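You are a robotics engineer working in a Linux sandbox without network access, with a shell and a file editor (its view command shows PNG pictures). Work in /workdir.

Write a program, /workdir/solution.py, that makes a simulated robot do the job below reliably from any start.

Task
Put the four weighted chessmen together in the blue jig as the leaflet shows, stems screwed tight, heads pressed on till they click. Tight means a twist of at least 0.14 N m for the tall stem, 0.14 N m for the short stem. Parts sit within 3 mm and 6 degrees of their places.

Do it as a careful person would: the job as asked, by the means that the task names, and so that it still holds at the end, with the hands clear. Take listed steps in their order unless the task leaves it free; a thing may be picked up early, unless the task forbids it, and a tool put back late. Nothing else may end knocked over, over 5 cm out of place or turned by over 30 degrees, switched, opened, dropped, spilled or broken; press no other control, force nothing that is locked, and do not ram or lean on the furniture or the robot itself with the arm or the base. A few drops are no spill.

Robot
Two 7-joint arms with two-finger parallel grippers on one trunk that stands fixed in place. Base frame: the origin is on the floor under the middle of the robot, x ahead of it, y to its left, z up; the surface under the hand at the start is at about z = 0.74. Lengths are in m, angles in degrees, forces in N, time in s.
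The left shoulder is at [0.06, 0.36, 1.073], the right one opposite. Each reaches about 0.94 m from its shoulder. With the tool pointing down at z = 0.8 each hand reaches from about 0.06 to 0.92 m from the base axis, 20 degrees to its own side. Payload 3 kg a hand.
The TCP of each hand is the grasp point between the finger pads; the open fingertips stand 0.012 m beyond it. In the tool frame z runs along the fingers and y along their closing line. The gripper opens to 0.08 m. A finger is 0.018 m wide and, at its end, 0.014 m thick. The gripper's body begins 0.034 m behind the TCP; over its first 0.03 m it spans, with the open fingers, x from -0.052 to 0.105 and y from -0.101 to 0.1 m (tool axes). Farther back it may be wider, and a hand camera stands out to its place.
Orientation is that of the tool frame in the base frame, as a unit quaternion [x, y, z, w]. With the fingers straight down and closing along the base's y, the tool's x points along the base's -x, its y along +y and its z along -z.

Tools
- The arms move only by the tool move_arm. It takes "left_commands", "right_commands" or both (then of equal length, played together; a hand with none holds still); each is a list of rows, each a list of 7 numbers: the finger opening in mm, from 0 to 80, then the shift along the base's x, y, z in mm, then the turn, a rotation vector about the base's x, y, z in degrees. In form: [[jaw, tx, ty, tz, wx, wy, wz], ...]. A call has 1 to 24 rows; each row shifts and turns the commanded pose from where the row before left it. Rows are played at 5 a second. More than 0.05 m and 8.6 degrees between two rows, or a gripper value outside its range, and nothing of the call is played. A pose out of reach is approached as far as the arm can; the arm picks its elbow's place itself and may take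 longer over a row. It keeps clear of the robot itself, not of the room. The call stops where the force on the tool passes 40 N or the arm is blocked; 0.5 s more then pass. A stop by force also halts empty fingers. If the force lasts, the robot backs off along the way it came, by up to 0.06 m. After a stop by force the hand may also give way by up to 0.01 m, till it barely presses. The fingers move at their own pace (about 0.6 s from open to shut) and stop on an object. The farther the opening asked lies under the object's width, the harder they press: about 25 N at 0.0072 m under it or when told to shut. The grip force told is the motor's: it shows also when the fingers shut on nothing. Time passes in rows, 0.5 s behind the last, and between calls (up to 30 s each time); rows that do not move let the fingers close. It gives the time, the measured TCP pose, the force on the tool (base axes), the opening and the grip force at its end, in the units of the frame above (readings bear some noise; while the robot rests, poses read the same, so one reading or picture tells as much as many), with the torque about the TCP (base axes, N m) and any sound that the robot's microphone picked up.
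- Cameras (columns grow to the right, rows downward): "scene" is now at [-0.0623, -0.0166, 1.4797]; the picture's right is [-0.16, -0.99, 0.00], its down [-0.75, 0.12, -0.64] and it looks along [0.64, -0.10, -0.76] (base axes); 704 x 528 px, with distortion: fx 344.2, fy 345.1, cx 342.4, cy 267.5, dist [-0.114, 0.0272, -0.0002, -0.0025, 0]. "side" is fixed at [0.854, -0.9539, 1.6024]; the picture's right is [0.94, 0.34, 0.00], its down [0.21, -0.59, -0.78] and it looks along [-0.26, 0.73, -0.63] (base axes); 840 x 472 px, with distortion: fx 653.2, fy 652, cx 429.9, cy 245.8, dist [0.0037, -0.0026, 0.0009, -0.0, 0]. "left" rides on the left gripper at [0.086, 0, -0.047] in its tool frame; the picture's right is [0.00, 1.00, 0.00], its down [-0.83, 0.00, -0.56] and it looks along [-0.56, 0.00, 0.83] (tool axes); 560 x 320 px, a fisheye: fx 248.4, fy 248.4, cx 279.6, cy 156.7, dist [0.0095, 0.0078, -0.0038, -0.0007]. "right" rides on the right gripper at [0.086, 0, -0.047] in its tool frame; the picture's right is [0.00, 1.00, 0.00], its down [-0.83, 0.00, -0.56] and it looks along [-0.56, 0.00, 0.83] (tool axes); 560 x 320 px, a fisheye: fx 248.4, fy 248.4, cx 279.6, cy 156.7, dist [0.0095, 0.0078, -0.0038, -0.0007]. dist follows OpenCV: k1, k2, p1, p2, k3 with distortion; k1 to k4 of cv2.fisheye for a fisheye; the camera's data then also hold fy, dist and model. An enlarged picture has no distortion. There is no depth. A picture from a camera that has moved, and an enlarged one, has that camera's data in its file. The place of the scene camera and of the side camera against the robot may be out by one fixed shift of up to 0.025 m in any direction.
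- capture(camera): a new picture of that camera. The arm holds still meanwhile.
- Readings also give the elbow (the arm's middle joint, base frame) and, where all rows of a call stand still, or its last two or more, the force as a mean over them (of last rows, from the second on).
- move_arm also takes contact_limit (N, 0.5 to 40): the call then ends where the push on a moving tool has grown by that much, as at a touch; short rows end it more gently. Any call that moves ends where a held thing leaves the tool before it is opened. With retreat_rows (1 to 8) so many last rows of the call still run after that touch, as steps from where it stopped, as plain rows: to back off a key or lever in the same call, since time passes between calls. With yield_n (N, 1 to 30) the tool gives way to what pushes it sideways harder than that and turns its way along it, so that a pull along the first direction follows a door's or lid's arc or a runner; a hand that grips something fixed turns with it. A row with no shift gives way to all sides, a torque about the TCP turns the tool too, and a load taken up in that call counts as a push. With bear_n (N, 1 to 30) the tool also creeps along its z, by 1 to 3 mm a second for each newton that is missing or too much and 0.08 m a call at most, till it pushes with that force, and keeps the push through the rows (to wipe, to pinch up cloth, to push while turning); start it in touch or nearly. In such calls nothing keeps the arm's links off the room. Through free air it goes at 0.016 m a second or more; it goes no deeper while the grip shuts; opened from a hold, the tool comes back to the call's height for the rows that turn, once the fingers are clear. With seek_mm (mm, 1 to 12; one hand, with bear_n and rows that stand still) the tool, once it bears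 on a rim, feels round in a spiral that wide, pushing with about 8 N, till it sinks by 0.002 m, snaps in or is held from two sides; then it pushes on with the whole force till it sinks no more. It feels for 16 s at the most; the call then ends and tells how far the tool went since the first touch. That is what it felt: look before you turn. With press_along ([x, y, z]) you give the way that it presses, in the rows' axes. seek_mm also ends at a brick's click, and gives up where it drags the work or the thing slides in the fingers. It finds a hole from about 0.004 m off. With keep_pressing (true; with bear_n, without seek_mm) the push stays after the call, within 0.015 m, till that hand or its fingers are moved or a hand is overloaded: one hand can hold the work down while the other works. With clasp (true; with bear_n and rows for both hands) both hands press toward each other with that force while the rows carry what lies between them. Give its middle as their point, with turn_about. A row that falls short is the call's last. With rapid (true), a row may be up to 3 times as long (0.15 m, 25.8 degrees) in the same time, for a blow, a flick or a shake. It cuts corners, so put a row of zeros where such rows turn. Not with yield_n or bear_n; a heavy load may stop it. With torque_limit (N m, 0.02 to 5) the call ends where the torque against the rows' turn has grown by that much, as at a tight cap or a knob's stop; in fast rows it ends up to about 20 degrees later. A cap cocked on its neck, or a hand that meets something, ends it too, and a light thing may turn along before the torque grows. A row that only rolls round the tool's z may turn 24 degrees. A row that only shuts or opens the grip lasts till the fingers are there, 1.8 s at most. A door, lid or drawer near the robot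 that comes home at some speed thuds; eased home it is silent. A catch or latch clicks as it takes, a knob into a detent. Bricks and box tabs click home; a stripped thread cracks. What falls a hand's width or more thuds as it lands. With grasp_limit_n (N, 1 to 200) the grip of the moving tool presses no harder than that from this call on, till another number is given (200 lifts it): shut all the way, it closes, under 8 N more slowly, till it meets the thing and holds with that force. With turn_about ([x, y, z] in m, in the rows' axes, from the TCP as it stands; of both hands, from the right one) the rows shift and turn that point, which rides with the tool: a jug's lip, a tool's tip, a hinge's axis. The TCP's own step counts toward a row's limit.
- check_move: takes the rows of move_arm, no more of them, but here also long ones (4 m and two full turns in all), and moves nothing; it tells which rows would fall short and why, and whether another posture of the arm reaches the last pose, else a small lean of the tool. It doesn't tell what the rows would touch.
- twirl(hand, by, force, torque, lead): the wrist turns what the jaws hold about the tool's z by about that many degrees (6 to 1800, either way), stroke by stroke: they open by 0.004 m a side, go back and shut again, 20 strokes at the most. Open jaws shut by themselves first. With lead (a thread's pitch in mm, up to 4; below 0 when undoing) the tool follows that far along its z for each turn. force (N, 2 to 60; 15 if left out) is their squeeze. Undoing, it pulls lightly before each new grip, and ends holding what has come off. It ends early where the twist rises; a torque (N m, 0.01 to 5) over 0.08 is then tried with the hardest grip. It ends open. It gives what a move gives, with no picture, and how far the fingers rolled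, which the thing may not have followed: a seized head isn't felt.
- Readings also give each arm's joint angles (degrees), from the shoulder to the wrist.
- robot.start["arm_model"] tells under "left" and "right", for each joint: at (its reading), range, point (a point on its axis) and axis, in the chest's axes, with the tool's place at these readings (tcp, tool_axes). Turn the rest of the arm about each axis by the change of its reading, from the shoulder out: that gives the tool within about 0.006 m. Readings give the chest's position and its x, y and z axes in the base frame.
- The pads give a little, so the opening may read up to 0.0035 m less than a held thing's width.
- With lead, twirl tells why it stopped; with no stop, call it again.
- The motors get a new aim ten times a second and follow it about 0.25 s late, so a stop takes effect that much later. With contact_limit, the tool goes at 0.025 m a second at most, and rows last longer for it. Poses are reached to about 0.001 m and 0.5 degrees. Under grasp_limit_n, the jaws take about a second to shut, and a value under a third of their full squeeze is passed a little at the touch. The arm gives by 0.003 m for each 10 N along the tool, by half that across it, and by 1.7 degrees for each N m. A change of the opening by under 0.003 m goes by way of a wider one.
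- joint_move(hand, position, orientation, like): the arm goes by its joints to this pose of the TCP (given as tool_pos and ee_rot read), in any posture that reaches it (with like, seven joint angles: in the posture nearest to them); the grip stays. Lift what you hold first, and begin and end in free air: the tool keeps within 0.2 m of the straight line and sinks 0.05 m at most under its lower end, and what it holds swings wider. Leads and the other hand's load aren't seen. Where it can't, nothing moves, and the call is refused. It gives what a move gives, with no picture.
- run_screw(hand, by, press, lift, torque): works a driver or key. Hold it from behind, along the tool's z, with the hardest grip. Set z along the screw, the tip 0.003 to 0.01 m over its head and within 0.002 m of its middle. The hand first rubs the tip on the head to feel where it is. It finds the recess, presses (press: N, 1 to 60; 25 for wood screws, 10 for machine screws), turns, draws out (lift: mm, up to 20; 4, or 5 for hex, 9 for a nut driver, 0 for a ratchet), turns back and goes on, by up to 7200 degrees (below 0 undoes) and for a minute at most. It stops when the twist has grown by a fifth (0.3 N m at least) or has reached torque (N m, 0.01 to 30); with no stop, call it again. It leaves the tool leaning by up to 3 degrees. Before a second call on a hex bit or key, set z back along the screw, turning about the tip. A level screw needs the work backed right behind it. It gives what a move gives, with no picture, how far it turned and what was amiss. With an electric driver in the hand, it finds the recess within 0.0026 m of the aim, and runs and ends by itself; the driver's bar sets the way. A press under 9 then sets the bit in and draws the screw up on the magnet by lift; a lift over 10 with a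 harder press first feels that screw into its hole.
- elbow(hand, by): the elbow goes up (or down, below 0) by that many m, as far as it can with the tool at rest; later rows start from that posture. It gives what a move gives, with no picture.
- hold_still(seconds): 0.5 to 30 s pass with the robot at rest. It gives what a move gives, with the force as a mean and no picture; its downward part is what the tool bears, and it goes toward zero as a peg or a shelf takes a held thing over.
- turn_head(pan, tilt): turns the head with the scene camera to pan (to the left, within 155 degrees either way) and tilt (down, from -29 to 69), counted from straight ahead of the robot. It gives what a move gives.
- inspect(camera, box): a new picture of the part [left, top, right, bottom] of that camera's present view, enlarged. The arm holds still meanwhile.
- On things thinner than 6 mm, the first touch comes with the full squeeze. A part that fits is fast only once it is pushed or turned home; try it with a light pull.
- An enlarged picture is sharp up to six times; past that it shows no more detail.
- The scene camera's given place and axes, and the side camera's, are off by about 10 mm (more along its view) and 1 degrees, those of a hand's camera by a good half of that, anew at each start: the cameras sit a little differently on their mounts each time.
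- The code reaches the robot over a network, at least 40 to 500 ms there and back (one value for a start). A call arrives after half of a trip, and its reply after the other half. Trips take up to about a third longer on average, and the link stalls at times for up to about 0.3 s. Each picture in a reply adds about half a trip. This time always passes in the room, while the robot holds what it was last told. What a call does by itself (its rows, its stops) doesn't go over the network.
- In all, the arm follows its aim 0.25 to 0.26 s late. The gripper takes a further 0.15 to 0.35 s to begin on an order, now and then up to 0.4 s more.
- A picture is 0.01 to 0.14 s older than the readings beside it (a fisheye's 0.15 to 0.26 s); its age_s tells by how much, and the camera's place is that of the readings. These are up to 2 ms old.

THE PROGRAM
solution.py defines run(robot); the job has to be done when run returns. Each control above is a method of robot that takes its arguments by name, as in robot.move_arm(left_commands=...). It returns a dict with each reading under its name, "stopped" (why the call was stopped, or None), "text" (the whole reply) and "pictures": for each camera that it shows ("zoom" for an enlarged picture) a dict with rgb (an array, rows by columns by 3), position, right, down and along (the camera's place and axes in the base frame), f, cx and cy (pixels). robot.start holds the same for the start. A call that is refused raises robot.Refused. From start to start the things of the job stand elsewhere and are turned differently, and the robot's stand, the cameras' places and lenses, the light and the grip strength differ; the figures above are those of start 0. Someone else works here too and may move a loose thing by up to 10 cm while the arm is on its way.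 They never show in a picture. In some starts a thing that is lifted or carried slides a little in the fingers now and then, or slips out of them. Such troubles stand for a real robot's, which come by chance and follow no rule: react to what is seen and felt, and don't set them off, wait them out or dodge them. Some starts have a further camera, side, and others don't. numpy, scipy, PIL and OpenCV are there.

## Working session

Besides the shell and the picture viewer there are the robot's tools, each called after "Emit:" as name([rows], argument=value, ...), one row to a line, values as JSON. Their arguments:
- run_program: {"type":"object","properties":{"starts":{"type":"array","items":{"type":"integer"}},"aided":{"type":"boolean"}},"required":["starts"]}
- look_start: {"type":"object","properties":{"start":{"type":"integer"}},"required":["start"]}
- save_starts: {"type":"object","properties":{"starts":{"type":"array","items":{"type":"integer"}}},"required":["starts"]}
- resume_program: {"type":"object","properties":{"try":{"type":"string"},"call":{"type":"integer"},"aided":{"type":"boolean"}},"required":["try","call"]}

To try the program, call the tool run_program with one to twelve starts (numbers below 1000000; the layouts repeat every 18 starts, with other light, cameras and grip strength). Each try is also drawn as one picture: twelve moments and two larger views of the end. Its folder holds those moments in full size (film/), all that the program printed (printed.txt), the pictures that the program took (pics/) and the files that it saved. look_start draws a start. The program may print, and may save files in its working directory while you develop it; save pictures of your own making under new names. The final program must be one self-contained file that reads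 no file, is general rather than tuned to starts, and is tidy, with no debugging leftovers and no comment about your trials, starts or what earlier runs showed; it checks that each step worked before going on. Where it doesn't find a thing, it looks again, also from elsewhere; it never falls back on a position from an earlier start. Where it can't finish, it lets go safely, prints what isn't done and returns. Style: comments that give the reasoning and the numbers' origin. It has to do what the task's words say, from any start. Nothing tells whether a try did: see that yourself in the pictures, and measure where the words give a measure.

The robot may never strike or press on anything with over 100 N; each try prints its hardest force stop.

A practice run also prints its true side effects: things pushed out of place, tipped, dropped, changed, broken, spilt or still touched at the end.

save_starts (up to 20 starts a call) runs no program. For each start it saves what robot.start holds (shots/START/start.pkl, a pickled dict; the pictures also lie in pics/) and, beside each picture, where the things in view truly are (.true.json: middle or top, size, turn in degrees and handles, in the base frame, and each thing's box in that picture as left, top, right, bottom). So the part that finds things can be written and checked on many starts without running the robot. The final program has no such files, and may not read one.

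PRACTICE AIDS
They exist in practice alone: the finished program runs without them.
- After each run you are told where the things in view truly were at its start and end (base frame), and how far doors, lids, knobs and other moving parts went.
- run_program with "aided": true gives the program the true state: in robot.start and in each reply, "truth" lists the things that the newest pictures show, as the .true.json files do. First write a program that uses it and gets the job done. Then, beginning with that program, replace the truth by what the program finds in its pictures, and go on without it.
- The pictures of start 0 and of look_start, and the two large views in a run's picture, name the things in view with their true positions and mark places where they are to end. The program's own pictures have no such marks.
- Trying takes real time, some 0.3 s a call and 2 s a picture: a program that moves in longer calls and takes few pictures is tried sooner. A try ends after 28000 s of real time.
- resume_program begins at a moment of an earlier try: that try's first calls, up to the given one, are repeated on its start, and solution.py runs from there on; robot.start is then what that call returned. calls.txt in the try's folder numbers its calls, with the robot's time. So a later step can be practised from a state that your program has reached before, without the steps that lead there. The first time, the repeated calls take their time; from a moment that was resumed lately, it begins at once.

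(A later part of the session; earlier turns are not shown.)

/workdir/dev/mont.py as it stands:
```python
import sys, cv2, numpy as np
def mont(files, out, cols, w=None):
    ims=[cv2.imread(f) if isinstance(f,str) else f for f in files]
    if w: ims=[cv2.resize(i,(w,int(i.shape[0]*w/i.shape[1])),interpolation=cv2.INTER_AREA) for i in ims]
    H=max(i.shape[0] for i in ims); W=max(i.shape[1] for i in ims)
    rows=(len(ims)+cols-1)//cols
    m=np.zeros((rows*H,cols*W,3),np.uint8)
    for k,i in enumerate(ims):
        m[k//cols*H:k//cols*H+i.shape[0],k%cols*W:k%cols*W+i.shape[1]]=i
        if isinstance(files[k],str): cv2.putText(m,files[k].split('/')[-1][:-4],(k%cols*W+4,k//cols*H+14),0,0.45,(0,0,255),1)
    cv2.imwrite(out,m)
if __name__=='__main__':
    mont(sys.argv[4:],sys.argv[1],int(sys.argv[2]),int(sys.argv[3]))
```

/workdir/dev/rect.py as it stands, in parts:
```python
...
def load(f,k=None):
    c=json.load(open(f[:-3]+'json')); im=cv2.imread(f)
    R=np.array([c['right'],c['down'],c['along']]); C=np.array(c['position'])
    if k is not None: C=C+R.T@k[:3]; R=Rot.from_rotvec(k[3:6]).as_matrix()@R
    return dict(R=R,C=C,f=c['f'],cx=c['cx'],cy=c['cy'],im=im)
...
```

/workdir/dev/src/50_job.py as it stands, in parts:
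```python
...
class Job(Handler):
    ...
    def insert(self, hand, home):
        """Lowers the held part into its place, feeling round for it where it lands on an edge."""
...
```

Emit:
run_program(starts=[3000,3001,3002,3003,3004,3005,3006,3007,3008,3009,3010,3011])

```text
start 3000: the program ran to its end; ended at 1495 s after 970 calls; force stops 0; side effects: none; picture: runs/037_start3000/film.png
truly, at the start (base frame, m): large foot middle [0.757, 0.441, 0.757], turned -46.0 degrees; large steel weight middle [0.674, 0.415, 0.745], turned 63.0 degrees; large foot middle [0.671, 0.289, 0.757], turned 87.0 degrees; large steel weight middle [0.58, 0.151, 0.745], turned 72.0 degrees; small foot middle [0.557, 0.284, 0.757], turned 119.0 degrees; small steel weight middle [0.735, 0.351, 0.745], turned -98.0 degrees; small foot middle [0.792, 0.289, 0.757], turned 110.0 degrees; small steel weight middle [0.868, 0.289, 0.745], turned -79.0 degrees; tall stem middle [0.586, -0.184, 0.78], turned -55.0 degrees; king head middle [0.767, -0.041, 0.763], turned -31.0 degrees; tall stem middle [0.928, -0.229, 0.78], turned 94.0 degrees; queen head middle [0.766, -0.207, 0.756], turned -139.0 degrees; short stem middle [0.782, -0.125, 0.77], turned -129.0 degrees; bishop head middle [0.531, 0.204, 0.756], turned 14.0 degrees; short stem middle [0.798, -0.422, 0.77], turned 89.0 degrees; rook head middle [0.859, 0.108, 0.762], turned 126.0 degrees
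truly, at the end (base frame, m): large foot middle [0.694, 0.164, 0.765], turned -31.0 degrees; large steel weight middle [0.694, 0.164, 0.767], turned 62.0 degrees; large foot middle [0.694, 0.088, 0.765], turned 88.0 degrees; large steel weight middle [0.694, 0.088, 0.767], turned 67.0 degrees; small foot middle [0.694, 0.012, 0.765], turned 88.0 degrees; small steel weight middle [0.694, 0.013, 0.767], turned -99.0 degrees; small foot middle [0.694, -0.064, 0.765], turned 89.0 degrees; small steel weight middle [0.694, -0.064, 0.767], turned -78.0 degrees; tall stem middle [0.694, 0.164, 0.802], turned -110.0 degrees; king head middle [0.694, 0.164, 0.857], turned -91.0 degrees; tall stem middle [0.694, 0.088, 0.802], turned 38.0 degrees; queen head middle [0.694, 0.088, 0.85], turned -135.0 degrees; short stem middle [0.694, 0.012, 0.792], turned 176.0 degrees; bishop head middle [0.694, 0.012, 0.83], turned -90.0 degrees; short stem middle [0.694, -0.064, 0.792], turned 65.0 degrees; rook head middle [0.694, -0.064, 0.828], turned 90.0 degrees
All four chessmen stand finished in the jig. The stems took a twist of (N m): rook 0.22, bishop 0.23, queen 0.25, king 0.21.

start 3001: the program ran to its end; ended at 1723 s after 1093 calls; force stops 0; side effects: none; picture: runs/037_start3001/film.png
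truly, at the start (base frame, m): large foot middle [0.509, 0.327, 0.757], turned 83.0 degrees; large steel weight middle [0.696, 0.126, 0.745], turned 154.0 degrees; large foot middle [0.737, 0.384, 0.757], turned -121.0 degrees; large steel weight middle [0.412, 0.265, 0.745], turned 153.0 degrees; small foot middle [0.761, 0.19, 0.757], turned -171.0 degrees; small steel weight middle [0.467, 0.164, 0.745], turned 128.0 degrees; small foot middle [0.623, 0.208, 0.757], turned 69.0 degrees; small steel weight middle [0.693, 0.305, 0.745], turned -137.0 degrees; tall stem middle [0.472, -0.144, 0.78], turned 177.0 degrees; king head middle [0.505, -0.005, 0.763], turned -175.0 degrees; tall stem middle [0.444, -0.286, 0.78], turned -2.0 degrees; queen head middle [0.477, -0.065, 0.756], turned -56.0 degrees; short stem middle [0.728, -0.276, 0.77], turned -167.0 degrees; bishop head middle [0.401, 0.154, 0.756], turned -163.0 degrees; short stem middle [0.566, -0.321, 0.77], turned 3.0 degrees; rook head middle [0.518, -0.209, 0.754], turned -167.0 degrees
truly, at the end (base frame, m): large foot middle [0.594, 0.064, 0.765], turned 91.0 degrees; large steel weight middle [0.594, -0.012, 0.767], turned 153.0 degrees; large foot middle [0.594, -0.011, 0.765], turned -91.0 degrees; large steel weight middle [0.593, 0.064, 0.767], turned 152.0 degrees; small foot middle [0.594, -0.088, 0.765], turned -148.0 degrees; small steel weight middle [0.594, -0.164, 0.767], turned 127.0 degrees; small foot middle [0.594, -0.164, 0.765], turned 30.0 degrees; small steel weight middle [0.594, -0.088, 0.767], turned -135.0 degrees; tall stem middle [0.594, 0.064, 0.802], turned 124.0 degrees; king head middle [0.594, 0.064, 0.857], turned -91.0 degrees; tall stem middle [0.594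, -0.011, 0.802], turned -56.0 degrees; queen head middle [0.594, -0.012, 0.85], turned -47.0 degrees; short stem middle [0.594, -0.088, 0.792], turned -174.0 degrees; bishop head middle [0.594, -0.088, 0.83], turned -88.0 degrees; short stem middle [0.594, -0.164, 0.792], turned -49.0 degrees; rook head middle [0.594, -0.164, 0.828], turned -180.0 degrees
Trying again: the fingers did not find the black short stem.
All four chessmen stand finished in the jig. The stems took a twist of (N m): rook 0.26, bishop 0.21, queen 0.21, king 0.24.

start 3002: the program ran to its end; ended at 1762 s after 946 calls; force stops 0; side effects: none; picture: runs/037_start3002/film.png
truly, at the start (base frame, m): large foot middle [0.423, 0.296, 0.757], turned -168.0 degrees; large steel weight middle [0.769, 0.085, 0.745], turned 26.0 degrees; large foot middle [0.427, 0.171, 0.757], turned -14.0 degrees; large steel weight middle [0.689, 0.121, 0.745], turned 53.0 degrees; small foot middle [0.759, 0.278, 0.757], turned 168.0 degrees; small steel weight middle [0.661, 0.279, 0.745], turned -5.0 degrees; small foot middle [0.582, 0.223, 0.757], turned 123.0 degrees; small steel weight middle [0.533, -0.115, 0.745], turned 49.0 degrees; tall stem middle [0.365, -0.431, 0.78], turned -48.0 degrees; king head middle [0.506, 0.115, 0.763], turned 163.0 degrees; tall stem middle [0.553, -0.273, 0.78], turned 26.0 degrees; queen head middle [0.668, -0.312, 0.756], turned -113.0 degrees; short stem middle [0.439, -0.116, 0.77], turned 128.0 degrees; bishop head middle [0.719, 0.169, 0.756], turned -84.0 degrees; short stem middle [0.477, -0.195, 0.77], turned -175.0 degrees; rook head middle [0.745, -0.241, 0.754], turned -135.0 degrees
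truly, at the end (base frame, m): large foot middle [0.594, 0.064, 0.765], turned -151.0 degrees; large steel weight middle [0.594, 0.064, 0.767], turned 24.0 degrees; large foot middle [0.594, -0.012, 0.765], turned -31.0 degrees; large steel weight middle [0.594, -0.012, 0.767], turned 52.0 degrees; small foot middle [0.594, -0.088, 0.765], turned 148.0 degrees; small steel weight middle [0.594, -0.087, 0.767], turned -6.0 degrees; small foot middle [0.594, -0.164, 0.765], turned 150.0 degrees; small steel weight middle [0.594, -0.164, 0.767], turned -12.0 degrees; tall stem middle [0.594, 0.064, 0.802], turned -103.0 degrees; king head middle [0.594, 0.064, 0.857], turned 92.0 degrees; tall stem middle [0.594, -0.012, 0.802], turned -28.0 degrees; queen head middle [0.594, -0.012, 0.85], turned -90.0 degrees; short stem middle [0.594, -0.088, 0.792], turned 71.0 degrees; bishop head middle [0.594, -0.088, 0.83], turned -89.0 degrees; short stem middle [0.594, -0.164, 0.792], turned 131.0 degrees; rook head middle [0.594, -0.164, 0.828], turned -90.0 degrees
All four chessmen stand finished in the jig. The stems took a twist of (N m): rook 0.23, bishop 0.23, queen 0.25, king 0.25.

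start 3003: the program ran to its end; ended at 1818 s after 1164 calls; force stops 0; side effects: none; picture: runs/037_start3003/film.png
truly, at the start (base frame, m): large foot middle [0.39, 0.0, 0.757], turned 162.0 degrees; large steel weight middle [0.463, -0.089, 0.745], turned 89.0 degrees; large foot middle [0.708, 0.342, 0.757], turned -71.0 degrees; large steel weight middle [0.61, 0.199, 0.745], turned 101.0 degrees; small foot middle [0.609, 0.104, 0.757], turned 163.0 degrees; small steel weight middle [0.746, 0.214, 0.745], turned -140.0 degrees; small foot middle [0.66, 0.264, 0.757], turned -142.0 degrees; small steel weight middle [0.474, -0.141, 0.745], turned -179.0 degrees; tall stem middle [0.719, -0.458, 0.78], turned -179.0 degrees; king head middle [0.397, -0.152, 0.763], turned -16.0 degrees; tall stem middle [0.609, -0.403, 0.78], turned 29.0 degrees; queen head middle [0.785, -0.005, 0.752], turned -64.0 degrees; short stem middle [0.669, -0.169, 0.77], turned 144.0 degrees; bishop head middle [0.671, -0.373, 0.756], turned 35.0 degrees; short stem middle [0.522, -0.348, 0.77], turned -147.0 degrees; rook head middle [0.749, 0.112, 0.754], turned -56.0 degrees
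truly, at the end (base frame, m): large foot middle [0.594, -0.036, 0.765], turned 149.0 degrees; large steel weight middle [0.594, -0.112, 0.767], turned 89.0 degrees; large foot middle [0.594, -0.112, 0.765], turned -90.0 degrees; large steel weight middle [0.594, -0.036, 0.767], turned 100.0 degrees; small foot middle [0.594, -0.188, 0.765], turned 150.0 degrees; small steel weight middle [0.594, -0.188, 0.767], turned -141.0 degrees; small foot middle [0.594, -0.264, 0.765], turned -151.0 degrees; small steel weight middle [0.594, -0.264, 0.767], turned 180.0 degrees; tall stem middle [0.594, -0.036, 0.802], turned 126.0 degrees; king head middle [0.594, -0.036, 0.857], turned -91.0 degrees; tall stem middle [0.594, -0.112, 0.802], turned -24.0 degrees; queen head middle [0.594, -0.112, 0.85], turned -90.0 degrees; short stem middle [0.594, -0.188, 0.792], turned 92.0 degrees; bishop head middle [0.594, -0.188, 0.83], turned -88.0 degrees; short stem middle [0.594, -0.264, 0.792], turned 141.0 degrees; rook head middle [0.594, -0.264, 0.828], turned -91.0 degrees
All four chessmen stand finished in the jig. The stems took a twist of (N m): rook 0.24, bishop 0.23, queen 0.27, king 0.28.

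start 3004: the program ran to its end; ended at 1650 s after 1115 calls; force stops 0; side effects: none; picture: runs/037_start3004/film.png
truly, at the start (base frame, m): large foot middle [0.519, 0.301, 0.757], turned 49.0 degrees; large steel weight middle [0.456, 0.208, 0.745], turned 155.0 degrees; large foot middle [0.706, 0.129, 0.757], turned -171.0 degrees; large steel weight middle [0.553, 0.098, 0.745], turned -36.0 degrees; small foot middle [0.406, -0.077, 0.757], turned 42.0 degrees; small steel weight middle [0.718, 0.074, 0.745], turned 171.0 degrees; small foot middle [0.465, 0.092, 0.757], turned -90.0 degrees; small steel weight middle [0.485, -0.164, 0.745], turned -165.0 degrees; tall stem middle [0.677, -0.362, 0.78], turned 137.0 degrees; king head middle [0.662, 0.046, 0.763], turned -11.0 degrees; tall stem middle [0.46, -0.325, 0.78], turned 22.0 degrees; queen head middle [0.675, -0.216, 0.752], turned 80.0 degrees; short stem middle [0.501, -0.239, 0.77], turned -31.0 degrees; bishop head middle [0.633, 0.113, 0.756], turned 146.0 degrees; short stem middle [0.404, -0.442, 0.77], turned -29.0 degrees; rook head middle [0.78, -0.129, 0.754], turned 165.0 degrees
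truly, at the end (base frame, m): large foot middle [0.594, -0.036, 0.765], turned 28.0 degrees; large steel weight middle [0.594, -0.036, 0.767], turned 153.0 degrees; large foot middle [0.594, -0.112, 0.765], turned -152.0 degrees; large steel weight middle [0.594, -0.112, 0.767], turned -37.0 degrees; small foot middle [0.594, -0.188, 0.765], turned 32.0 degrees; small steel weight middle [0.594, -0.188, 0.767], turned 173.0 degrees; small foot middle [0.594, -0.264, 0.765], turned -151.0 degrees; small steel weight middle [0.595, -0.264, 0.767], turned -165.0 degrees; tall stem middle [0.594, -0.036, 0.802], turned 82.0 degrees; king head middle [0.594, -0.036, 0.857], turned -92.0 degrees; tall stem middle [0.594, -0.112, 0.802], turned -34.0 degrees; queen head middle [0.594, -0.112, 0.85], turned 134.0 degrees; short stem middle [0.594, -0.188, 0.792], turned -37.0 degrees; bishop head middle [0.594, -0.188, 0.83], turned -90.0 degrees; short stem middle [0.594, -0.264, 0.792], turned -84.0 degrees; rook head middle [0.594, -0.264, 0.828], turned -180.0 degrees
All four chessmen stand finished in the jig. The stems took a twist of (N m): rook 0.29, bishop 0.24, queen 0.23, king 0.25.

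start 3005: the program ran to its end; ended at 1499 s after 1004 calls; force stops 1, the hardest at 40 N; side effects: none; picture: runs/037_start3005/film.png
truly, at the start (base frame, m): large foot middle [0.447, 0.169, 0.757], turned 65.0 degrees; large steel weight middle [0.724, 0.387, 0.745], turned 119.0 degrees; large foot middle [0.735, 0.175, 0.757], turned 55.0 degrees; large steel weight middle [0.846, 0.352, 0.745], turned -15.0 degrees; small foot middle [0.39, 0.257, 0.757], turned -25.0 degrees; small steel weight middle [0.65, 0.379, 0.745], turned -54.0 degrees; small foot middle [0.45, 0.001, 0.757], turned -174.0 degrees; small steel weight middle [0.802, 0.145, 0.745], turned -148.0 degrees; tall stem middle [0.641, -0.36, 0.78], turned -50.0 degrees; king head middle [0.669, 0.259, 0.763], turned -26.0 degrees; tall stem middle [0.414, -0.058, 0.78], turned -88.0 degrees; queen head middle [0.721, 0.066, 0.764], turned 58.0 degrees; short stem middle [0.517, -0.158, 0.77], turned -4.0 degrees; bishop head middle [0.795, -0.028, 0.756], turned -3.0 degrees; short stem middle [0.556, -0.294, 0.77], turned 180.0 degrees; rook head middle [0.513, 0.035, 0.754], turned 141.0 degrees
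truly, at the end (base frame, m): large foot middle [0.594, 0.164, 0.765], turned 90.0 degrees; large steel weight middle [0.595, 0.089, 0.767], turned 118.0 degrees; large foot middle [0.594, 0.088, 0.765], turned 29.0 degrees; large steel weight middle [0.595, 0.164, 0.767], turned -18.0 degrees; small foot middle [0.594, 0.012, 0.765], turned -32.0 degrees; small steel weight middle [0.594, 0.012, 0.767], turned -56.0 degrees; small foot middle [0.594, -0.064, 0.765], turned -151.0 degrees; small steel weight middle [0.595, -0.063, 0.767], turned -149.0 degrees; tall stem middle [0.594, 0.164, 0.802], turned -104.0 degrees; king head middle [0.594, 0.164, 0.857], turned -91.0 degrees; tall stem middle [0.594, 0.088, 0.802], turned -142.0 degrees; queen head middle [0.594, 0.088, 0.85], turned 44.0 degrees; short stem middle [0.594, 0.012, 0.792], turned -59.0 degrees; bishop head middle [0.594, 0.012, 0.83], turned -89.0 degrees; short stem middle [0.594, -0.064, 0.792], turned 125.0 degrees; rook head middle [0.594, -0.064, 0.828], turned -180.0 degrees
All four chessmen stand finished in the jig. The stems took a twist of (N m): rook 0.24, bishop 0.24, queen 0.21, king 0.27.

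start 3006: the program ran to its end; ended at 1415 s after 926 calls; force stops 0; side effects: none; picture: runs/037_start3006/film.png
truly, at the start (base frame, m): large foot middle [0.478, 0.1, 0.757], turned 38.0 degrees; large steel weight middle [0.625, 0.199, 0.745], turned -172.0 degrees; large foot middle [0.692, 0.275, 0.757], turned 27.0 degrees; large steel weight middle [0.697, 0.173, 0.745], turned 80.0 degrees; small foot middle [0.784, 0.235, 0.757], turned -167.0 degrees; small steel weight middle [0.595, 0.141, 0.745], turned -55.0 degrees; small foot middle [0.466, 0.225, 0.757], turned -72.0 degrees; small steel weight middle [0.764, -0.211, 0.745], turned 21.0 degrees; tall stem middle [0.553, -0.399, 0.78], turned -5.0 degrees; king head middle [0.647, 0.096, 0.763], turned 157.0 degrees; tall stem middle [0.511, -0.103, 0.78], turned -32.0 degrees; queen head middle [0.774, -0.087, 0.756], turned 155.0 degrees; short stem middle [0.501, -0.233, 0.77], turned -164.0 degrees; bishop head middle [0.509, -0.02, 0.756], turned -118.0 degrees; short stem middle [0.736, -0.322, 0.77], turned 158.0 degrees; rook head middle [0.666, -0.202, 0.754], turned -84.0 degrees
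truly, at the end (base frame, m): large foot middle [0.594, 0.064, 0.765], turned 28.0 degrees; large steel weight middle [0.594, 0.064, 0.767], turned -174.0 degrees; large foot middle [0.594, -0.012, 0.765], turned 28.0 degrees; large steel weight middle [0.594, -0.012, 0.767], turned 78.0 degrees; small foot middle [0.594, -0.088, 0.765], turned -148.0 degrees; small steel weight middle [0.594, -0.088, 0.767], turned -96.0 degrees; small foot middle [0.594, -0.164, 0.765], turned -91.0 degrees; small steel weight middle [0.594, -0.164, 0.767], turned 5.0 degrees; tall stem middle [0.594, 0.064, 0.802], turned -60.0 degrees; king head middle [0.594, 0.064, 0.857], turned 91.0 degrees; tall stem middle [0.594, -0.012, 0.802], turned -89.0 degrees; queen head middle [0.594, -0.012, 0.85], turned 135.0 degrees; short stem middle [0.594, -0.088, 0.792], turned 142.0 degrees; bishop head middle [0.594, -0.088, 0.83], turned -89.0 degrees; short stem middle [0.594, -0.164, 0.792], turned 103.0 degrees; rook head middle [0.594, -0.164, 0.828], turned -90.0 degrees
All four chessmen stand finished in the jig. The stems took a twist of (N m): rook 0.25, bishop 0.28, queen 0.29, king 0.27.

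start 3007: the program ran to its end; ended at 1542 s after 1003 calls; force stops 0; side effects: none; picture: runs/037_start3007/film.png
truly, at the start (base frame, m): large foot middle [0.613, 0.376, 0.757], turned -120.0 degrees; large steel weight middle [0.701, 0.252, 0.745], turned 19.0 degrees; large foot middle [0.868, 0.257, 0.757], turned 5.0 degrees; large steel weight middle [0.595, -0.159, 0.745], turned -94.0 degrees; small foot middle [0.634, 0.15, 0.757], turned -43.0 degrees; small steel weight middle [0.797, 0.174, 0.745], turned -173.0 degrees; small foot middle [0.604, 0.281, 0.757], turned -120.0 degrees; small steel weight middle [0.838, 0.097, 0.745], turned -132.0 degrees; tall stem middle [0.579, -0.409, 0.78], turned 116.0 degrees; king head middle [0.75, 0.097, 0.763], turned 32.0 degrees; tall stem middle [0.749, -0.448, 0.78], turned -113.0 degrees; queen head middle [0.577, 0.046, 0.756], turned -176.0 degrees; short stem middle [0.578, -0.01, 0.77], turned -1.0 degrees; bishop head middle [0.853, -0.25, 0.756], turned 169.0 degrees; short stem middle [0.577, -0.219, 0.77], turned 99.0 degrees; rook head middle [0.769, -0.298, 0.754], turned -60.0 degrees
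truly, at the end (base frame, m): large foot middle [0.694, 0.014, 0.765], turned -150.0 degrees; large steel weight middle [0.695, 0.014, 0.767], turned 20.0 degrees; large foot middle [0.694, -0.062, 0.765], turned -32.0 degrees; large steel weight middle [0.695, -0.062, 0.767], turned -94.0 degrees; small foot middle [0.694, -0.138, 0.765], turned -28.0 degrees; small steel weight middle [0.694, -0.138, 0.767], turned -174.0 degrees; small foot middle [0.694, -0.214, 0.765], turned -150.0 degrees; small steel weight middle [0.694, -0.214, 0.767], turned -131.0 degrees; tall stem middle [0.694, 0.014, 0.802], turned 61.0 degrees; king head middle [0.694, 0.014, 0.857], turned -90.0 degrees; tall stem middle [0.694, -0.062, 0.802], turned -169.0 degrees; queen head middle [0.694, -0.062, 0.85], turned 180.0 degrees; short stem middle [0.694, -0.138, 0.792], turned -53.0 degrees; bishop head middle [0.694, -0.138, 0.83], turned -90.0 degrees; short stem middle [0.694, -0.214, 0.792], turned 45.0 degrees; rook head middle [0.694, -0.214, 0.828], turned -89.0 degrees
All four chessmen stand finished in the jig. The stems took a twist of (N m): rook 0.31, bishop 0.24, queen 0.26, king 0.24.

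start 3008: the program ran to its end; ended at 2877 s after 2089 calls; force stops 0; side effects: none; picture: runs/037_start3008/film.png
truly, at the start (base frame, m): large foot middle [0.577, 0.146, 0.757], turned -83.0 degrees; large steel weight middle [0.723, 0.243, 0.745], turned 125.0 degrees; large foot middle [0.517, -0.017, 0.757], turned 131.0 degrees; large steel weight middle [0.835, 0.044, 0.745], turned -73.0 degrees; small foot middle [0.581, 0.247, 0.757], turned -32.0 degrees; small steel weight middle [0.649, 0.162, 0.745], turned 143.0 degrees; small foot middle [0.796, 0.142, 0.757], turned 169.0 degrees; small steel weight middle [0.83, -0.254, 0.745], turned -72.0 degrees; tall stem middle [0.63, -0.38, 0.78], turned 35.0 degrees; king head middle [0.812, -0.048, 0.763], turned 179.0 degrees; tall stem middle [0.793, -0.385, 0.78], turned 68.0 degrees; queen head middle [0.718, -0.246, 0.756], turned -69.0 degrees; short stem middle [0.507, -0.122, 0.77], turned 12.0 degrees; bishop head middle [0.522, -0.179, 0.756], turned -65.0 degrees; short stem middle [0.494, -0.234, 0.77], turned 175.0 degrees; rook head middle [0.661, 0.114, 0.754], turned 113.0 degrees
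truly, at the end (base frame, m): large foot middle [0.644, 0.015, 0.765], turned -90.0 degrees; large steel weight middle [0.643, 0.015, 0.767], turned 125.0 degrees; large foot middle [0.644, -0.061, 0.765], turned 150.0 degrees; large steel weight middle [0.645, -0.061, 0.767], turned -72.0 degrees; small foot middle [0.645, -0.138, 0.765], turned 30.0 degrees; small steel weight middle [0.645, -0.138, 0.767], turned 143.0 degrees; small foot middle [0.585, -0.308, 0.757], turned 167.0 degrees; small steel weight middle [0.585, -0.308, 0.759], turned -56.0 degrees; tall stem middle [0.63, -0.38, 0.78], turned 35.0 degrees; king head middle [0.812, -0.048, 0.763], turned 179.0 degrees; tall stem middle [0.793, -0.385, 0.78], turned 68.0 degrees; queen head middle [0.718, -0.246, 0.756], turned -69.0 degrees; short stem middle [0.507, -0.122, 0.77], turned 12.0 degrees; bishop head middle [0.522, -0.179, 0.756], turned -65.0 degrees; short stem middle [0.585, -0.308, 0.791], turned -166.0 degrees; rook head middle [0.661, 0.114, 0.754], turned 113.0 degrees
Trying again: the white small foot is not where it was seen.
Trying again: the black short stem does not go into its place.
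Trying again: no black short stem is to be seen.
Trying again: no black short stem is to be seen.
Trying again: no black short stem is to be seen.
Trying again: no black short stem is to be seen.
Trying again: no black short stem is to be seen.
Trying again: no black short stem is to be seen.
Giving up: no black short stem is to be seen.
Not done: the black short stem is not in its place; the black rook head is not in its place; the white short stem is not in its place; the white bishop head is not in its place; the black tall stem is not in its place; the black queen head is not in its place; the white tall stem is not in its place; the white king head is not in its place.

start 3009: the program ran to its end; ended at 1573 s after 1030 calls; force stops 0; side effects: none; picture: runs/037_start3009/film.png
truly, at the start (base frame, m): large foot middle [0.695, 0.301, 0.757], turned 48.0 degrees; large steel weight middle [0.388, 0.085, 0.745], turned -126.0 degrees; large foot middle [0.531, 0.269, 0.757], turned 22.0 degrees; large steel weight middle [0.843, 0.156, 0.745], turned 127.0 degrees; small foot middle [0.731, 0.209, 0.757], turned -56.0 degrees; small steel weight middle [0.847, 0.36, 0.745], turned 10.0 degrees; small foot middle [0.452, 0.074, 0.757], turned 74.0 degrees; small steel weight middle [0.509, 0.18, 0.745], turned -83.0 degrees; tall stem middle [0.424, -0.392, 0.78], turned -146.0 degrees; king head middle [0.611, -0.262, 0.763], turned -85.0 degrees; tall stem middle [0.455, -0.027, 0.78], turned 92.0 degrees; queen head middle [0.625, 0.147, 0.756], turned -61.0 degrees; short stem middle [0.443, -0.107, 0.77], turned -44.0 degrees; bishop head middle [0.513, 0.064, 0.756], turned -32.0 degrees; short stem middle [0.601,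 -0.321, 0.77], turned -77.0 degrees; rook head middle [0.649, -0.085, 0.754], turned -16.0 degrees
truly, at the end (base frame, m): large foot middle [0.594, 0.064, 0.765], turned 29.0 degrees; large steel weight middle [0.594, -0.012, 0.767], turned -122.0 degrees; large foot middle [0.594, -0.012, 0.765], turned 29.0 degrees; large steel weight middle [0.594, 0.064, 0.767], turned 128.0 degrees; small foot middle [0.594, -0.088, 0.765], turned -32.0 degrees; small steel weight middle [0.594, -0.088, 0.767], turned -39.0 degrees; small foot middle [0.594, -0.164, 0.765], turned 89.0 degrees; small steel weight middle [0.594, -0.164, 0.767], turned -91.0 degrees; tall stem middle [0.594, 0.064, 0.802], turned 159.0 degrees; king head middle [0.594, 0.064, 0.857], turned -91.0 degrees; tall stem middle [0.594, -0.012, 0.802], turned 38.0 degrees; queen head middle [0.594, -0.012, 0.85], turned -45.0 degrees; short stem middle [0.594, -0.088, 0.792], turned -100.0 degrees; bishop head middle [0.594, -0.088, 0.83], turned -88.0 degrees; short stem middle [0.594, -0.164, 0.792], turned -132.0 degrees; rook head middle [0.594, -0.164, 0.828], turned -1.0 degrees
Trying again: the left hand was stopped: stopped in row 3 (left hand): the held thing left the tool; the commanded pose is now the measured one.
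Trying again: the black short stem is not where it was seen.
All four chessmen stand finished in the jig. The stems took a twist of (N m): rook 0.27, bishop 0.25, queen 0.21, king 0.25.

start 3010: the program ran to its end; ended at 1751 s after 1111 calls; force stops 0; side effects: none; picture: runs/037_start3010/film.png
truly, at the start (base frame, m): large foot middle [0.839, 0.216, 0.757], turned 165.0 degrees; large steel weight middle [0.5, -0.002, 0.745], turned 37.0 degrees; large foot middle [0.616, 0.198, 0.757], turned 39.0 degrees; large steel weight middle [0.514, 0.283, 0.745], turned 33.0 degrees; small foot middle [0.536, 0.119, 0.757], turned -99.0 degrees; small steel weight middle [0.453, 0.224, 0.745], turned -135.0 degrees; small foot middle [0.473, -0.136, 0.757], turned -39.0 degrees; small steel weight middle [0.754, 0.244, 0.745], turned -75.0 degrees; tall stem middle [0.474, -0.253, 0.78], turned 173.0 degrees; king head middle [0.556, -0.308, 0.763], turned 157.0 degrees; tall stem middle [0.838, -0.353, 0.78], turned -96.0 degrees; queen head middle [0.794, 0.043, 0.756], turned -65.0 degrees; short stem middle [0.417, -0.201, 0.77], turned 101.0 degrees; bishop head middle [0.44, -0.071, 0.756], turned 167.0 degrees; short stem middle [0.615, -0.421, 0.77], turned 21.0 degrees; rook head middle [0.721, 0.169, 0.754], turned 121.0 degrees
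truly, at the end (base frame, m): large foot middle [0.594, 0.014, 0.765], turned 148.0 degrees; large steel weight middle [0.595, -0.062, 0.767], turned 37.0 degrees; large foot middle [0.594, -0.062, 0.765], turned 30.0 degrees; small foot middle [0.594, -0.138, 0.765], turned -88.0 degrees; small steel weight middle [0.595, -0.214, 0.767], turned -132.0 degrees; small foot middle [0.594, -0.214, 0.765], turned -90.0 degrees; small steel weight middle [0.594, -0.138, 0.767], turned -73.0 degrees; tall stem middle [0.594, 0.014, 0.802], turned 117.0 degrees; king head middle [0.594, 0.014, 0.857], turned 89.0 degrees; tall stem middle [0.594, -0.062, 0.802], turned -151.0 degrees; queen head middle [0.594, -0.062, 0.85], turned -45.0 degrees; short stem middle [0.594, -0.138, 0.792], turned 50.0 degrees; bishop head middle [0.594, -0.138, 0.83], turned -89.0 degrees; short stem middle [0.594, -0.214, 0.792], turned -48.0 degrees; rook head middle [0.594, -0.214, 0.828], turned 90.0 degrees
Trying again: the fingers did not find the steel large weight.
All four chessmen stand finished in the jig. The stems took a twist of (N m): rook 0.23, bishop 0.25, queen 0.26, king 0.22.

start 3011: the program ran to its end; ended at 1467 s after 962 calls; force stops 0; side effects: none; picture: runs/037_start3011/film.png
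truly, at the start (base frame, m): large foot middle [0.752, 0.318, 0.757], turned 5.0 degrees; large steel weight middle [0.765, -0.112, 0.745], turned -110.0 degrees; large foot middle [0.498, 0.177, 0.757], turned -171.0 degrees; large steel weight middle [0.448, 0.101, 0.745], turned -9.0 degrees; small foot middle [0.683, 0.246, 0.757], turned 169.0 degrees; small steel weight middle [0.687, 0.315, 0.745], turned 14.0 degrees; small foot middle [0.684, 0.062, 0.757], turned 172.0 degrees; small steel weight middle [0.733, 0.141, 0.745], turned -120.0 degrees; tall stem middle [0.536, -0.332, 0.78], turned -14.0 degrees; king head middle [0.453, -0.181, 0.763], turned 83.0 degrees; tall stem middle [0.7, -0.311, 0.78], turned -114.0 degrees; queen head middle [0.427, -0.081, 0.756], turned -70.0 degrees; short stem middle [0.448, 0.001, 0.77], turned 106.0 degrees; bishop head middle [0.569, -0.387, 0.756], turned 177.0 degrees; short stem middle [0.718, -0.385, 0.77], turned -62.0 degrees; rook head middle [0.508, 0.021, 0.754], turned 137.0 degrees
truly, at the end (base frame, m): large foot middle [0.594, 0.014, 0.765], turned -31.0 degrees; large steel weight middle [0.595, -0.062, 0.767], turned -111.0 degrees; large foot middle [0.594, -0.062, 0.765], turned -152.0 degrees; large steel weight middle [0.594, 0.014, 0.767], turned -12.0 degrees; small foot middle [0.594, -0.138, 0.765], turned 152.0 degrees; small steel weight middle [0.594, -0.138, 0.767], turned 15.0 degrees; small foot middle [0.594, -0.214, 0.765], turned 149.0 degrees; small steel weight middle [0.594, -0.214, 0.767], turned -122.0 degrees; tall stem middle [0.594, 0.014, 0.802], turned -70.0 degrees; king head middle [0.594, 0.014, 0.857], turned 90.0 degrees; tall stem middle [0.594, -0.062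, 0.802], turned -171.0 degrees; queen head middle [0.594, -0.062, 0.85], turned -90.0 degrees; short stem middle [0.594, -0.138, 0.792], turned 56.0 degrees; bishop head middle [0.594, -0.138, 0.83], turned -89.0 degrees; short stem middle [0.594, -0.214, 0.792], turned -117.0 degrees; rook head middle [0.594, -0.214, 0.828], turned -179.0 degrees
Trying again: the white short stem is not where it was seen.
All four chessmen stand finished in the jig. The stems took a twist of (N m): rook 0.23, bishop 0.25, queen 0.23, king 0.21.
```

```bash
cd /workdir && mkdir -p data/037 && cp -r runs/037_start3008 data/037/3008 && cp -r runs/037_start3010 data/037/3010; grep -n "FIRST_MEETS =\|RESTS_AT =\|HEIGHT_TOLERANCE =" -B4 -A1 dev/src/50_job.py | cut -c1-130; sed -n '/    def set_down/,/    def sightings/p' dev/src/50_job.py | cut -c1-130
```

```text
287-# Putting the chessmen together
288-
289-# By role: how high above its home a part's underside may first meet what is below it (the pocket's rim, the
290-# stud's top, the peg's top), and how high it rests before it is fastened (the thread's and the snap's start).
291:FIRST_MEETS = {'foot': 5, 'weight': 20, 'stem': 12, 'head': 8}
292:RESTS_AT = {'foot': 0, 'weight': 0, 'stem': 6, 'head': 5.8}
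293:HEIGHT_TOLERANCE = 2.3  # what touch or one picture can tell, and less than the 3 that the task allows
294-
    def set_down(self, hand, target):
        pose, opening = self.carry(hand, target, False), hand.grip.opening
        hand.settle(np.r_[pose[:2], hand.at[2], pose[3:]])
        hand.touch_down(hand.at[2] - pose[2] + min(2.5, -Room(self.table).lift_needed(hand, pose, opening, 0)))
        part = hand.part()
        hand.leave(opening)
        spin = swing(part.axes[:, 2], target.axes[:, 2])
        if hand.grip.hold or length(turn_between(np.eye(3), spin)) > 16:
            # A part that tips that far as it settles may also slide.
            self.last_at_work = hand.at
            self.survey()
        else:
            part = part.moved(part.centre + spin @ (part.at - part.centre), spin @ part.axes)
            self.table.loose.append(part.moved(part.at - UP * (part.skin[:, 2].min() - self.table.level)))

    def fetch(self, home):
        """Takes a part for that home, after whatever moves on the table are needed; returns the hand."""
        planner = Planner(self.table, self.hands)
        for _ in range(8):
            alike = [part for part in self.table.loose if part.kind is home.kind and part.tone == home.tone]
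            if not alike:
                raise Trouble(f'no {home} is to be seen')
            self.check_unmoved(self.cameras.capture('scene'))
            move = planner.next_move(min(alike, key=lambda part: length(part.at - home.at)), home)
            if not move:
                raise Trouble(f'no hand can bring the {home} to its place')
            part, grip, target = move
            note('move', str(part), part.at, grip.hand.side, grip.pose, grip.hold, 'tilt', part.tilt, 'cost', grip.cost, 'to', tar
            found = self.locate(part, grip)
            self.table.loose[self.table.loose.index(part)] = found
            room = Room(self.table, without=[found])
            similar = sorted(grips(room, grip.hand, found, grip.pose[4], grip.hold),
                             key=lambda other: other.cost + 8 * abs(wrap(other.pose[3] - grip.pose[3])))
            exact = next((way for way in similar if best_placing(room, way, target, target is home)[0] < math.inf),
                         None)
            if exact and length(found.centre - part.centre) < 5:
                self.grasp(found, exact)
                if target is home:
                    return grip.hand
                self.set_down(grip.hand, target)
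        raise Trouble(f'the {home} could not be brought within reach')

    def put_away(self, hand):
        """Puts the held part down on a free spot or, failing that, lowers it where it is."""
        part, hand.grip.held = hand.part(), hand.held
        move = Planner(self.table, [hand]).to_table(
            Room(self.table), part, [hand], part.at, lambda room, hand, part, lean: [] if lean else [hand.grip])
        with contextlib.suppress(Trouble):
            if move:
                self.set_down(hand, move[2])
        if hand.holds():
            hand.touch_down(max(1.0, hand.part().skin[:, 2].min() - self.table.level))

    def free_hands(self):
        """Leaves both hands empty, open and above everything."""
        for hand in self.hands:
            if not hand.parked:
                hand.rest()
                self.last_at_work = hand.at
                # A head that has clicked on would take the whole chessman along.
                if hand.holds() and not hand.heard_snap:
                    self.put_away(hand)
                hand.let_go(max(hand.jaw or hand.opening + 14, 38))
                hand.rise_to(930, 20)


# ---------------------------------------------------------------------------------------------------------
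# Putting the chessmen together

# By role: how high above its home a part's underside may first meet what is below it (the pocket's rim, the
# stud's top, the peg's top), and how high it rests before it is fastened (the thread's and the snap's start).
FIRST_MEETS = {'foot': 5, 'weight': 20, 'stem': 12, 'head': 8}
RESTS_AT = {'foot': 0, 'weight': 0, 'stem': 6, 'head': 5.8}
HEIGHT_TOLERANCE = 2.3  # what touch or one picture can tell, and less than the 3 that the task allows

# In N m. One reading of the wrist's torque is true to about 0.025, a mean of three to 0.015.
ASKED_TWIST = 0.14
TWIRL_TWIST, PROVEN_TWIST, PROOF_TWIST = ASKED_TWIST + 0.03, ASKED_TWIST + 0.05, ASKED_TWIST + 0.09
PITCH = 2.0  # of the stud's thread, counted in a picture
COLLAR_WIDTH = 22.0


class Job(Handler):
    def __init__(self, robot):
        super().__init__(robot)
        self.brought_home = False  # whether the present step's part has been over its place
        self.twists, self.flaws = {}, []

    def insert(self, hand, home):
        """Lowers the held part into its place, feeling round for it where it lands on an edge."""
        role = home.kind.role

        def spare_height():
            return hand.part().at[2] - home.at[2] - RESTS_AT[role]

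        for spiral in (3, 5):
            pose = self.carry(hand, home, True)
            if abs(pose[4]) > 4:
                raise Trouble(f'the {home} has swung in the fingers')
            self.brought_home = True
            hand.descend(pose + [0, 0, FIRST_MEETS[role] + 4, 0, 0], hand.held.at)
            dev_fault(self, 'above', hand, home)  # DEV
            hand.touch_down(spare_height() + 3)
            note('touched at', spare_height(), (hand.part().at - home.at)[:2])  # DEV
            if spare_height() > HEIGHT_TOLERANCE:
                hand.play([np.zeros(6)] * 2, bear_n=6, seek_mm=spiral)
                hand.check_grip()
                note('sought to', spare_height(), (hand.part().at - home.at)[:2])  # DEV
            if spare_height() > HEIGHT_TOLERANCE and not hand.heard_snap:
                self.look_in_hand(hand)
            if spare_height() < HEIGHT_TOLERANCE or hand.heard_snap:
                return
        raise Trouble(f'the {home} does not go into its place')

    def screw_tight(self, hand, home):
        """Starts the thread under a light push, runs the stem down, and returns the twist that the wrist reads."""
        if hand.held:
            hand.play([np.r_[0, 0, 0, 0, 0, -12]] * int(np.clip((hand.clockwise_range() - 15) / 12, 1, 10)), bear_n=4)
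            self.let_go_of_stem(hand)
        twist = 0.0
        # The 6 of thread take three turns.
        for _ in range(5):
            self.take_collar(hand, home)
            hand.read(self.robot.twirl(hand=hand.side, by=720, lead=PITCH, torque=TWIRL_TWIST))
            if 'twist' in hand.text:
                self.take_collar(hand, home)
                twist = max(twist, self.wring(hand))
                if twist > PROVEN_TWIST:
                    break
        # A weak grip slips before the proof has its margin.
        if twist < ASKED_TWIST + 0.01:
            raise Trouble(f'the {home} does not come tight')
        return twist

    def let_go_of_stem(self, hand):
        """A pad can catch under the collar and keep hold as the fingers open; rising, it would lift the chessman.

        A caught stem stops the hand from sinking, with 5 N or more. Rocking it on its foot frees it."""
        hand.let_go(COLLAR_WIDTH + 8)
        hand.play([np.r_[0, 0, -1, 0, 0, 0]] + [np.zeros(6)] * 3)
        for step in (3, 4, 5):
            note('caught?', hand.force[2])  # DEV
            if hand.force[2] < 2.5:
                return
            ways = (1, 1, 0, 0, -1, -1, -1, -1, 0, 0, 1, 1, 0, 0, 0)
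            hand.play([np.r_[way * step * hand.axes[:, 0], 0, 0, 0] for way in ways])

    def take_collar(self, hand, home):
        """Shuts the fingers on the stem's collar, which is wider than the shaft and so slips later.

        The collar stays in the pads' middle: their upper edge would catch under it and lift the chessman."""
        collar = np.r_[home.at + UP * (home.kind.height - 5), hand.middle_yaw(home.at) + 40, 0]
        hand.let_go(COLLAR_WIDTH + 16)
        hand.go_to_height(collar[2], 10, contact_limit=8)
        hand.follow(np.linspace(hand.pose, collar, 3)[1:])
        hand.settle(collar)
        hand.set_jaw(0)
        if not COLLAR_WIDTH - 5 < hand.opening < COLLAR_WIDTH + 3:
            raise Trouble(f'the fingers did not find the collar of the {home}')

    def wring(self, hand):
        """Turns on by single degrees and returns the highest twist, as a mean of three readings.

        A degree adds about 0.12 N m, once the foot has turned through its play of up to 6. What the fingers
        can pass on before they slip varies round the collar by 0.1 N m either way, so they go on for a while."""
        unloaded, twists = np.mean([hand.twist() for _ in range(4)]), []
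        for _ in range(40):
            stopped = hand.play([np.r_[0, 0, 0, 0, 0, -1]] + [np.zeros(6)] * 3)
            twists.append(hand.torque[2] - unloaded)
            if stopped or twists[-1] > PROOF_TWIST:
                break
        twists += [hand.twist() - unloaded for _ in range(3)]
        note('twist', np.convolve(twists, np.ones(3) / 3, 'valid').max(), np.round(100 * np.array(twists)).astype(int))  # DEV
        return np.convolve(twists, np.ones(3) / 3, 'valid').max()

    def press_on(self, hand, home):
        """Presses the head on until it clicks, harder and feeling round if it doesn't at first."""
        for push in (dict(bear_n=15), dict(bear_n=25, seek_mm=3)):
            hand.play([np.zeros(6)] * 10, **push)
            note('pressed to', hand.part().at[2] - home.at[2], hand.heard_snap)  # DEV
            if hand.heard_snap:
                return
        self.look_in_hand(hand)
        if hand.part().at[2] - home.at[2] > RESTS_AT['head'] - HEIGHT_TOLERANCE:
            raise Trouble(f'the {home} does not click')

    def sightings(self, home, first_yaw=None):
```

```bash
cd /workdir && awk '{d=$2-p; p=$2; if ($4!="move_arm" && $4!="hold_still" && $4!="inspect" || d>4) printf "%s@%d:%s(%.0f) ", $1,$2,substr($4,1,5),d}' runs/037_start3008/calls.txt | fold -w 4000 | head -1 | cut -c1-3600; echo; grep -c twirl runs/037_start3008/calls.txt
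```

```text
3@4:joint(2) 6@7:joint(2) 7@8:turn_(1) 9@9:captu(0) 20@15:captu(0) 23@17:captu(0) 26@20:captu(0) 29@24:captu(0) 32@28:captu(0) 33@33:move_(6) 36@35:captu(0) 39@39:captu(0) 42@42:captu(0) 45@46:captu(0) 48@50:captu(0) 51@54:captu(0) 54@57:captu(0) 57@62:captu(0) 60@66:joint(2) 63@71:captu(0) 66@73:captu(0) 69@76:captu(0) 72@80:captu(0) 75@83:captu(0) 78@87:captu(0) 79@92:move_(5) 82@94:captu(0) 85@98:captu(0) 88@102:captu(0) 91@105:captu(0) 94@109:captu(0) 97@113:captu(0) 100@117:captu(0) 103@121:captu(0) 104@131:captu(9) 107@136:joint(3) 108@140:move_(5) 110@141:captu(0) 128@162:move_(5) 130@163:captu(0) 139@171:captu(0) 142@176:joint(2) 143@182:move_(6) 145@183:captu(0) 155@197:move_(4) 157@199:captu(0) 177@215:captu(0) 179@215:captu(0) 182@220:joint(2) 185@225:captu(0) 192@233:joint(2) 193@234:turn_(1) 195@235:captu(0) 206@240:captu(0) 209@243:captu(0) 212@246:captu(0) 215@249:captu(0) 218@253:captu(0) 221@257:joint(2) 224@262:captu(0) 227@265:captu(0) 230@267:captu(0) 233@271:captu(0) 236@275:captu(0) 237@282:captu(7) 240@286:joint(2) 241@291:move_(5) 243@292:captu(0) 259@311:move_(4) 261@312:captu(0) 274@328:move_(6) 279@333:captu(0) 281@333:captu(0) 284@336:captu(0) 308@358:captu(0) 316@372:move_(8) 321@376:captu(0) 323@376:captu(0) 326@380:captu(0) 349@402:captu(0) 355@411:move_(5) 360@415:captu(0) 362@415:captu(0) 365@421:joint(2) 366@427:move_(5) 368@428:captu(0) 388@448:captu(0) 399@461:move_(5) 404@465:captu(0) 406@466:captu(0) 407@472:move_(7) 409@476:joint(2) 410@481:move_(5) 412@482:captu(0) 426@499:captu(0) 445@518:move_(5) 450@522:captu(0) 452@522:captu(0) 453@531:move_(8) 455@532:captu(0) 470@546:captu(0) 476@552:captu(0) 477@556:move_(4) 479@557:captu(0) 492@572:captu(0) 511@591:captu(0) 513@591:captu(0) 514@596:move_(4) 516@597:captu(0) 527@610:captu(0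) 535@620:move_(5) 540@625:captu(0) 542@625:captu(0) 545@630:joint(2) 548@635:captu(0) 560@648:captu(0) 570@664:move_(8) 572@666:captu(0) 577@669:captu(0) 587@694:move_(17) 589@695:captu(0) 599@706:captu(0) 603@711:captu(0) 605@716:move_(5) 607@717:captu(0) 611@721:joint(2) 612@722:turn_(1) 614@723:captu(0) 625@729:captu(0) 628@732:captu(0) 631@734:captu(0) 634@738:captu(0) 637@742:captu(0) 640@745:joint(2) 643@750:captu(0) 646@753:captu(0) 649@755:captu(0) 652@759:captu(0) 655@763:captu(0) 656@770:move_(7) 658@771:captu(0) 662@776:captu(0) 664@781:move_(6) 667@783:captu(0) 669@790:move_(6) 671@791:captu(0) 675@795:captu(0) 677@801:move_(6) 680@803:captu(0) 682@809:move_(6) 684@810:captu(0) 688@814:captu(0) 690@820:move_(6) 693@822:captu(0) 695@828:move_(6) 697@829:captu(0) 701@834:captu(0) 703@839:move_(6) 706@842:captu(0) 708@848:move_(6) 710@849:captu(0) 714@854:captu(0) 716@860:move_(6) 719@862:captu(0) 721@867:move_(6) 723@869:captu(0) 727@874:captu(0) 731@878:captu(0) 733@884:move_(6) 736@886:captu(0) 738@892:move_(6) 740@893:captu(0) 744@897:captu(0) 746@903:move_(6) 749@905:captu(0) 753@913:joint(4) 754@918:move_(5) 756@919:captu(0) 760@924:captu(0) 762@930:move_(6) 765@932:captu(0) 769@939:joint(2) 770@943:move_(4) 772@944:captu(0) 776@949:captu(0) 778@955:move_(6) 781@957:captu(0) 783@963:move_(7) 785@965:captu(0) 789@969:captu(0) 791@975:move_(6) 794@977:captu(0) 796@984:move_(6) 798@985:captu(0) 802@989:captu(0) 804@995:move_(6) 807@997:captu(0) 814@1009:joint(4) 815@1010:turn_(1) 817@1011:captu(0) 828@1016:captu(0) 831@1019:captu(0) 834@1022:captu(0) 837@1025:captu(0) 840@1030:captu(0) 843@1034:joint(2) 844@1039:move_(4) 846@1040:captu(0) 849@1043:captu(0) 852@1046:captu(0) 855@1050:captu(0) 858@1054:captu(0) 859@1061:move_(7) 861@1062:captu(0) 865@1067:cap

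0
```

```bash
cd /workdir && python3 - <<'E'
import glob,os,sys,json,numpy as np
sys.path.insert(0,'dev')
from mont import mont
F=sorted(glob.glob('data/037/3008/pics/*.png'),key=lambda f:int(os.path.basename(f).split('_')[0]))
F=[f for f in F if 547<int(os.path.basename(f).split('_')[0])<605]
for f in F:
    j=json.load(open(f[:-3]+'json')); print(os.path.basename(f),np.round(np.array(j['position'])*1000,1),np.round(j['along'],3))
mont([f for f in F if 'zoom' in f][:6]+[f for f in F if 'zoom' not in f][-3:],'/tmp/m.png',3,440)
E
sed -n 556,600p data/037/3008/calls.txt | tr '\n' ';'
```

```text
551_left.png [621.9  22.3 899.9] [ 0.147 -0.542 -0.827]
552_zoom.png [621.9  22.3 899.9] [ 0.147 -0.542 -0.827]
553_scene.png [ -50.7   -0.  1494.3] [ 0.742 -0.    -0.67 ]
556_left.png [640.4 240.6 877.7] [ 0.565 -0.001 -0.825]
557_zoom.png [640.4 240.6 877.7] [ 0.565 -0.001 -0.825]
567_left.png [559.5  15.1 856.8] [ 0.565 -0.001 -0.825]
568_zoom.png [559.5  15.1 856.8] [ 0.565 -0.001 -0.825]
581_left.png [559.4  14.3 900. ] [ 0.56   0.004 -0.828]
582_zoom.png [559.4  14.3 900. ] [ 0.56   0.004 -0.828]
583_scene.png [ -50.7   -0.  1494.3] [ 0.742 -0.    -0.67 ]
589_right.png [ 473.7 -316.8  901.6] [ 0.147  0.541 -0.828]
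590_zoom.png [ 473.7 -316.8  901.6] [ 0.147  0.541 -0.828]
601_right.png [ 624.7 -295.6  878.8] [ 0.147  0.542 -0.828]
602_zoom.png [ 624.7 -295.6  878.8] [ 0.147  0.542 -0.828]
556 644.1 s move_arm;557 645.2 s move_arm;558 647.4 s move_arm;559 648.4 s hold_still;560 648.5 s capture;561 648.6 s inspect;562 649.4 s move_arm;563 650.1 s move_arm;564 650.9 s move_arm;565 651.6 s move_arm;566 652.8 s move_arm;567 653.5 s move_arm;568 654.3 s move_arm;569 656.7 s move_arm;570 664.9 s move_arm;571 665.9 s hold_still;572 666.0 s capture;573 666.1 s inspect;574 667.4 s move_arm;575 668.3 s move_arm;576 669.4 s hold_still;577 669.4 s capture;578 669.5 s inspect;579 670.3 s move_arm;580 671.1 s move_arm;581 672.2 s move_arm;582 673.0 s move_arm;583 673.7 s move_arm;584 674.5 s move_arm;585 675.2 s move_arm;586 677.4 s move_arm;587 694.5 s move_arm;588 695.6 s hold_still;589 695.6 s capture;590 695.7 s inspect;591 696.8 s hold_still;592 698.1 s move_arm;593 700.1 s move_arm;594 701.2 s move_arm;595 702.3 s move_arm;596 704.3 s move_arm;597 705.7 s move_arm;598 706.7 s hold_still;599 706.8 s capture;600 706.9 s inspect;
```

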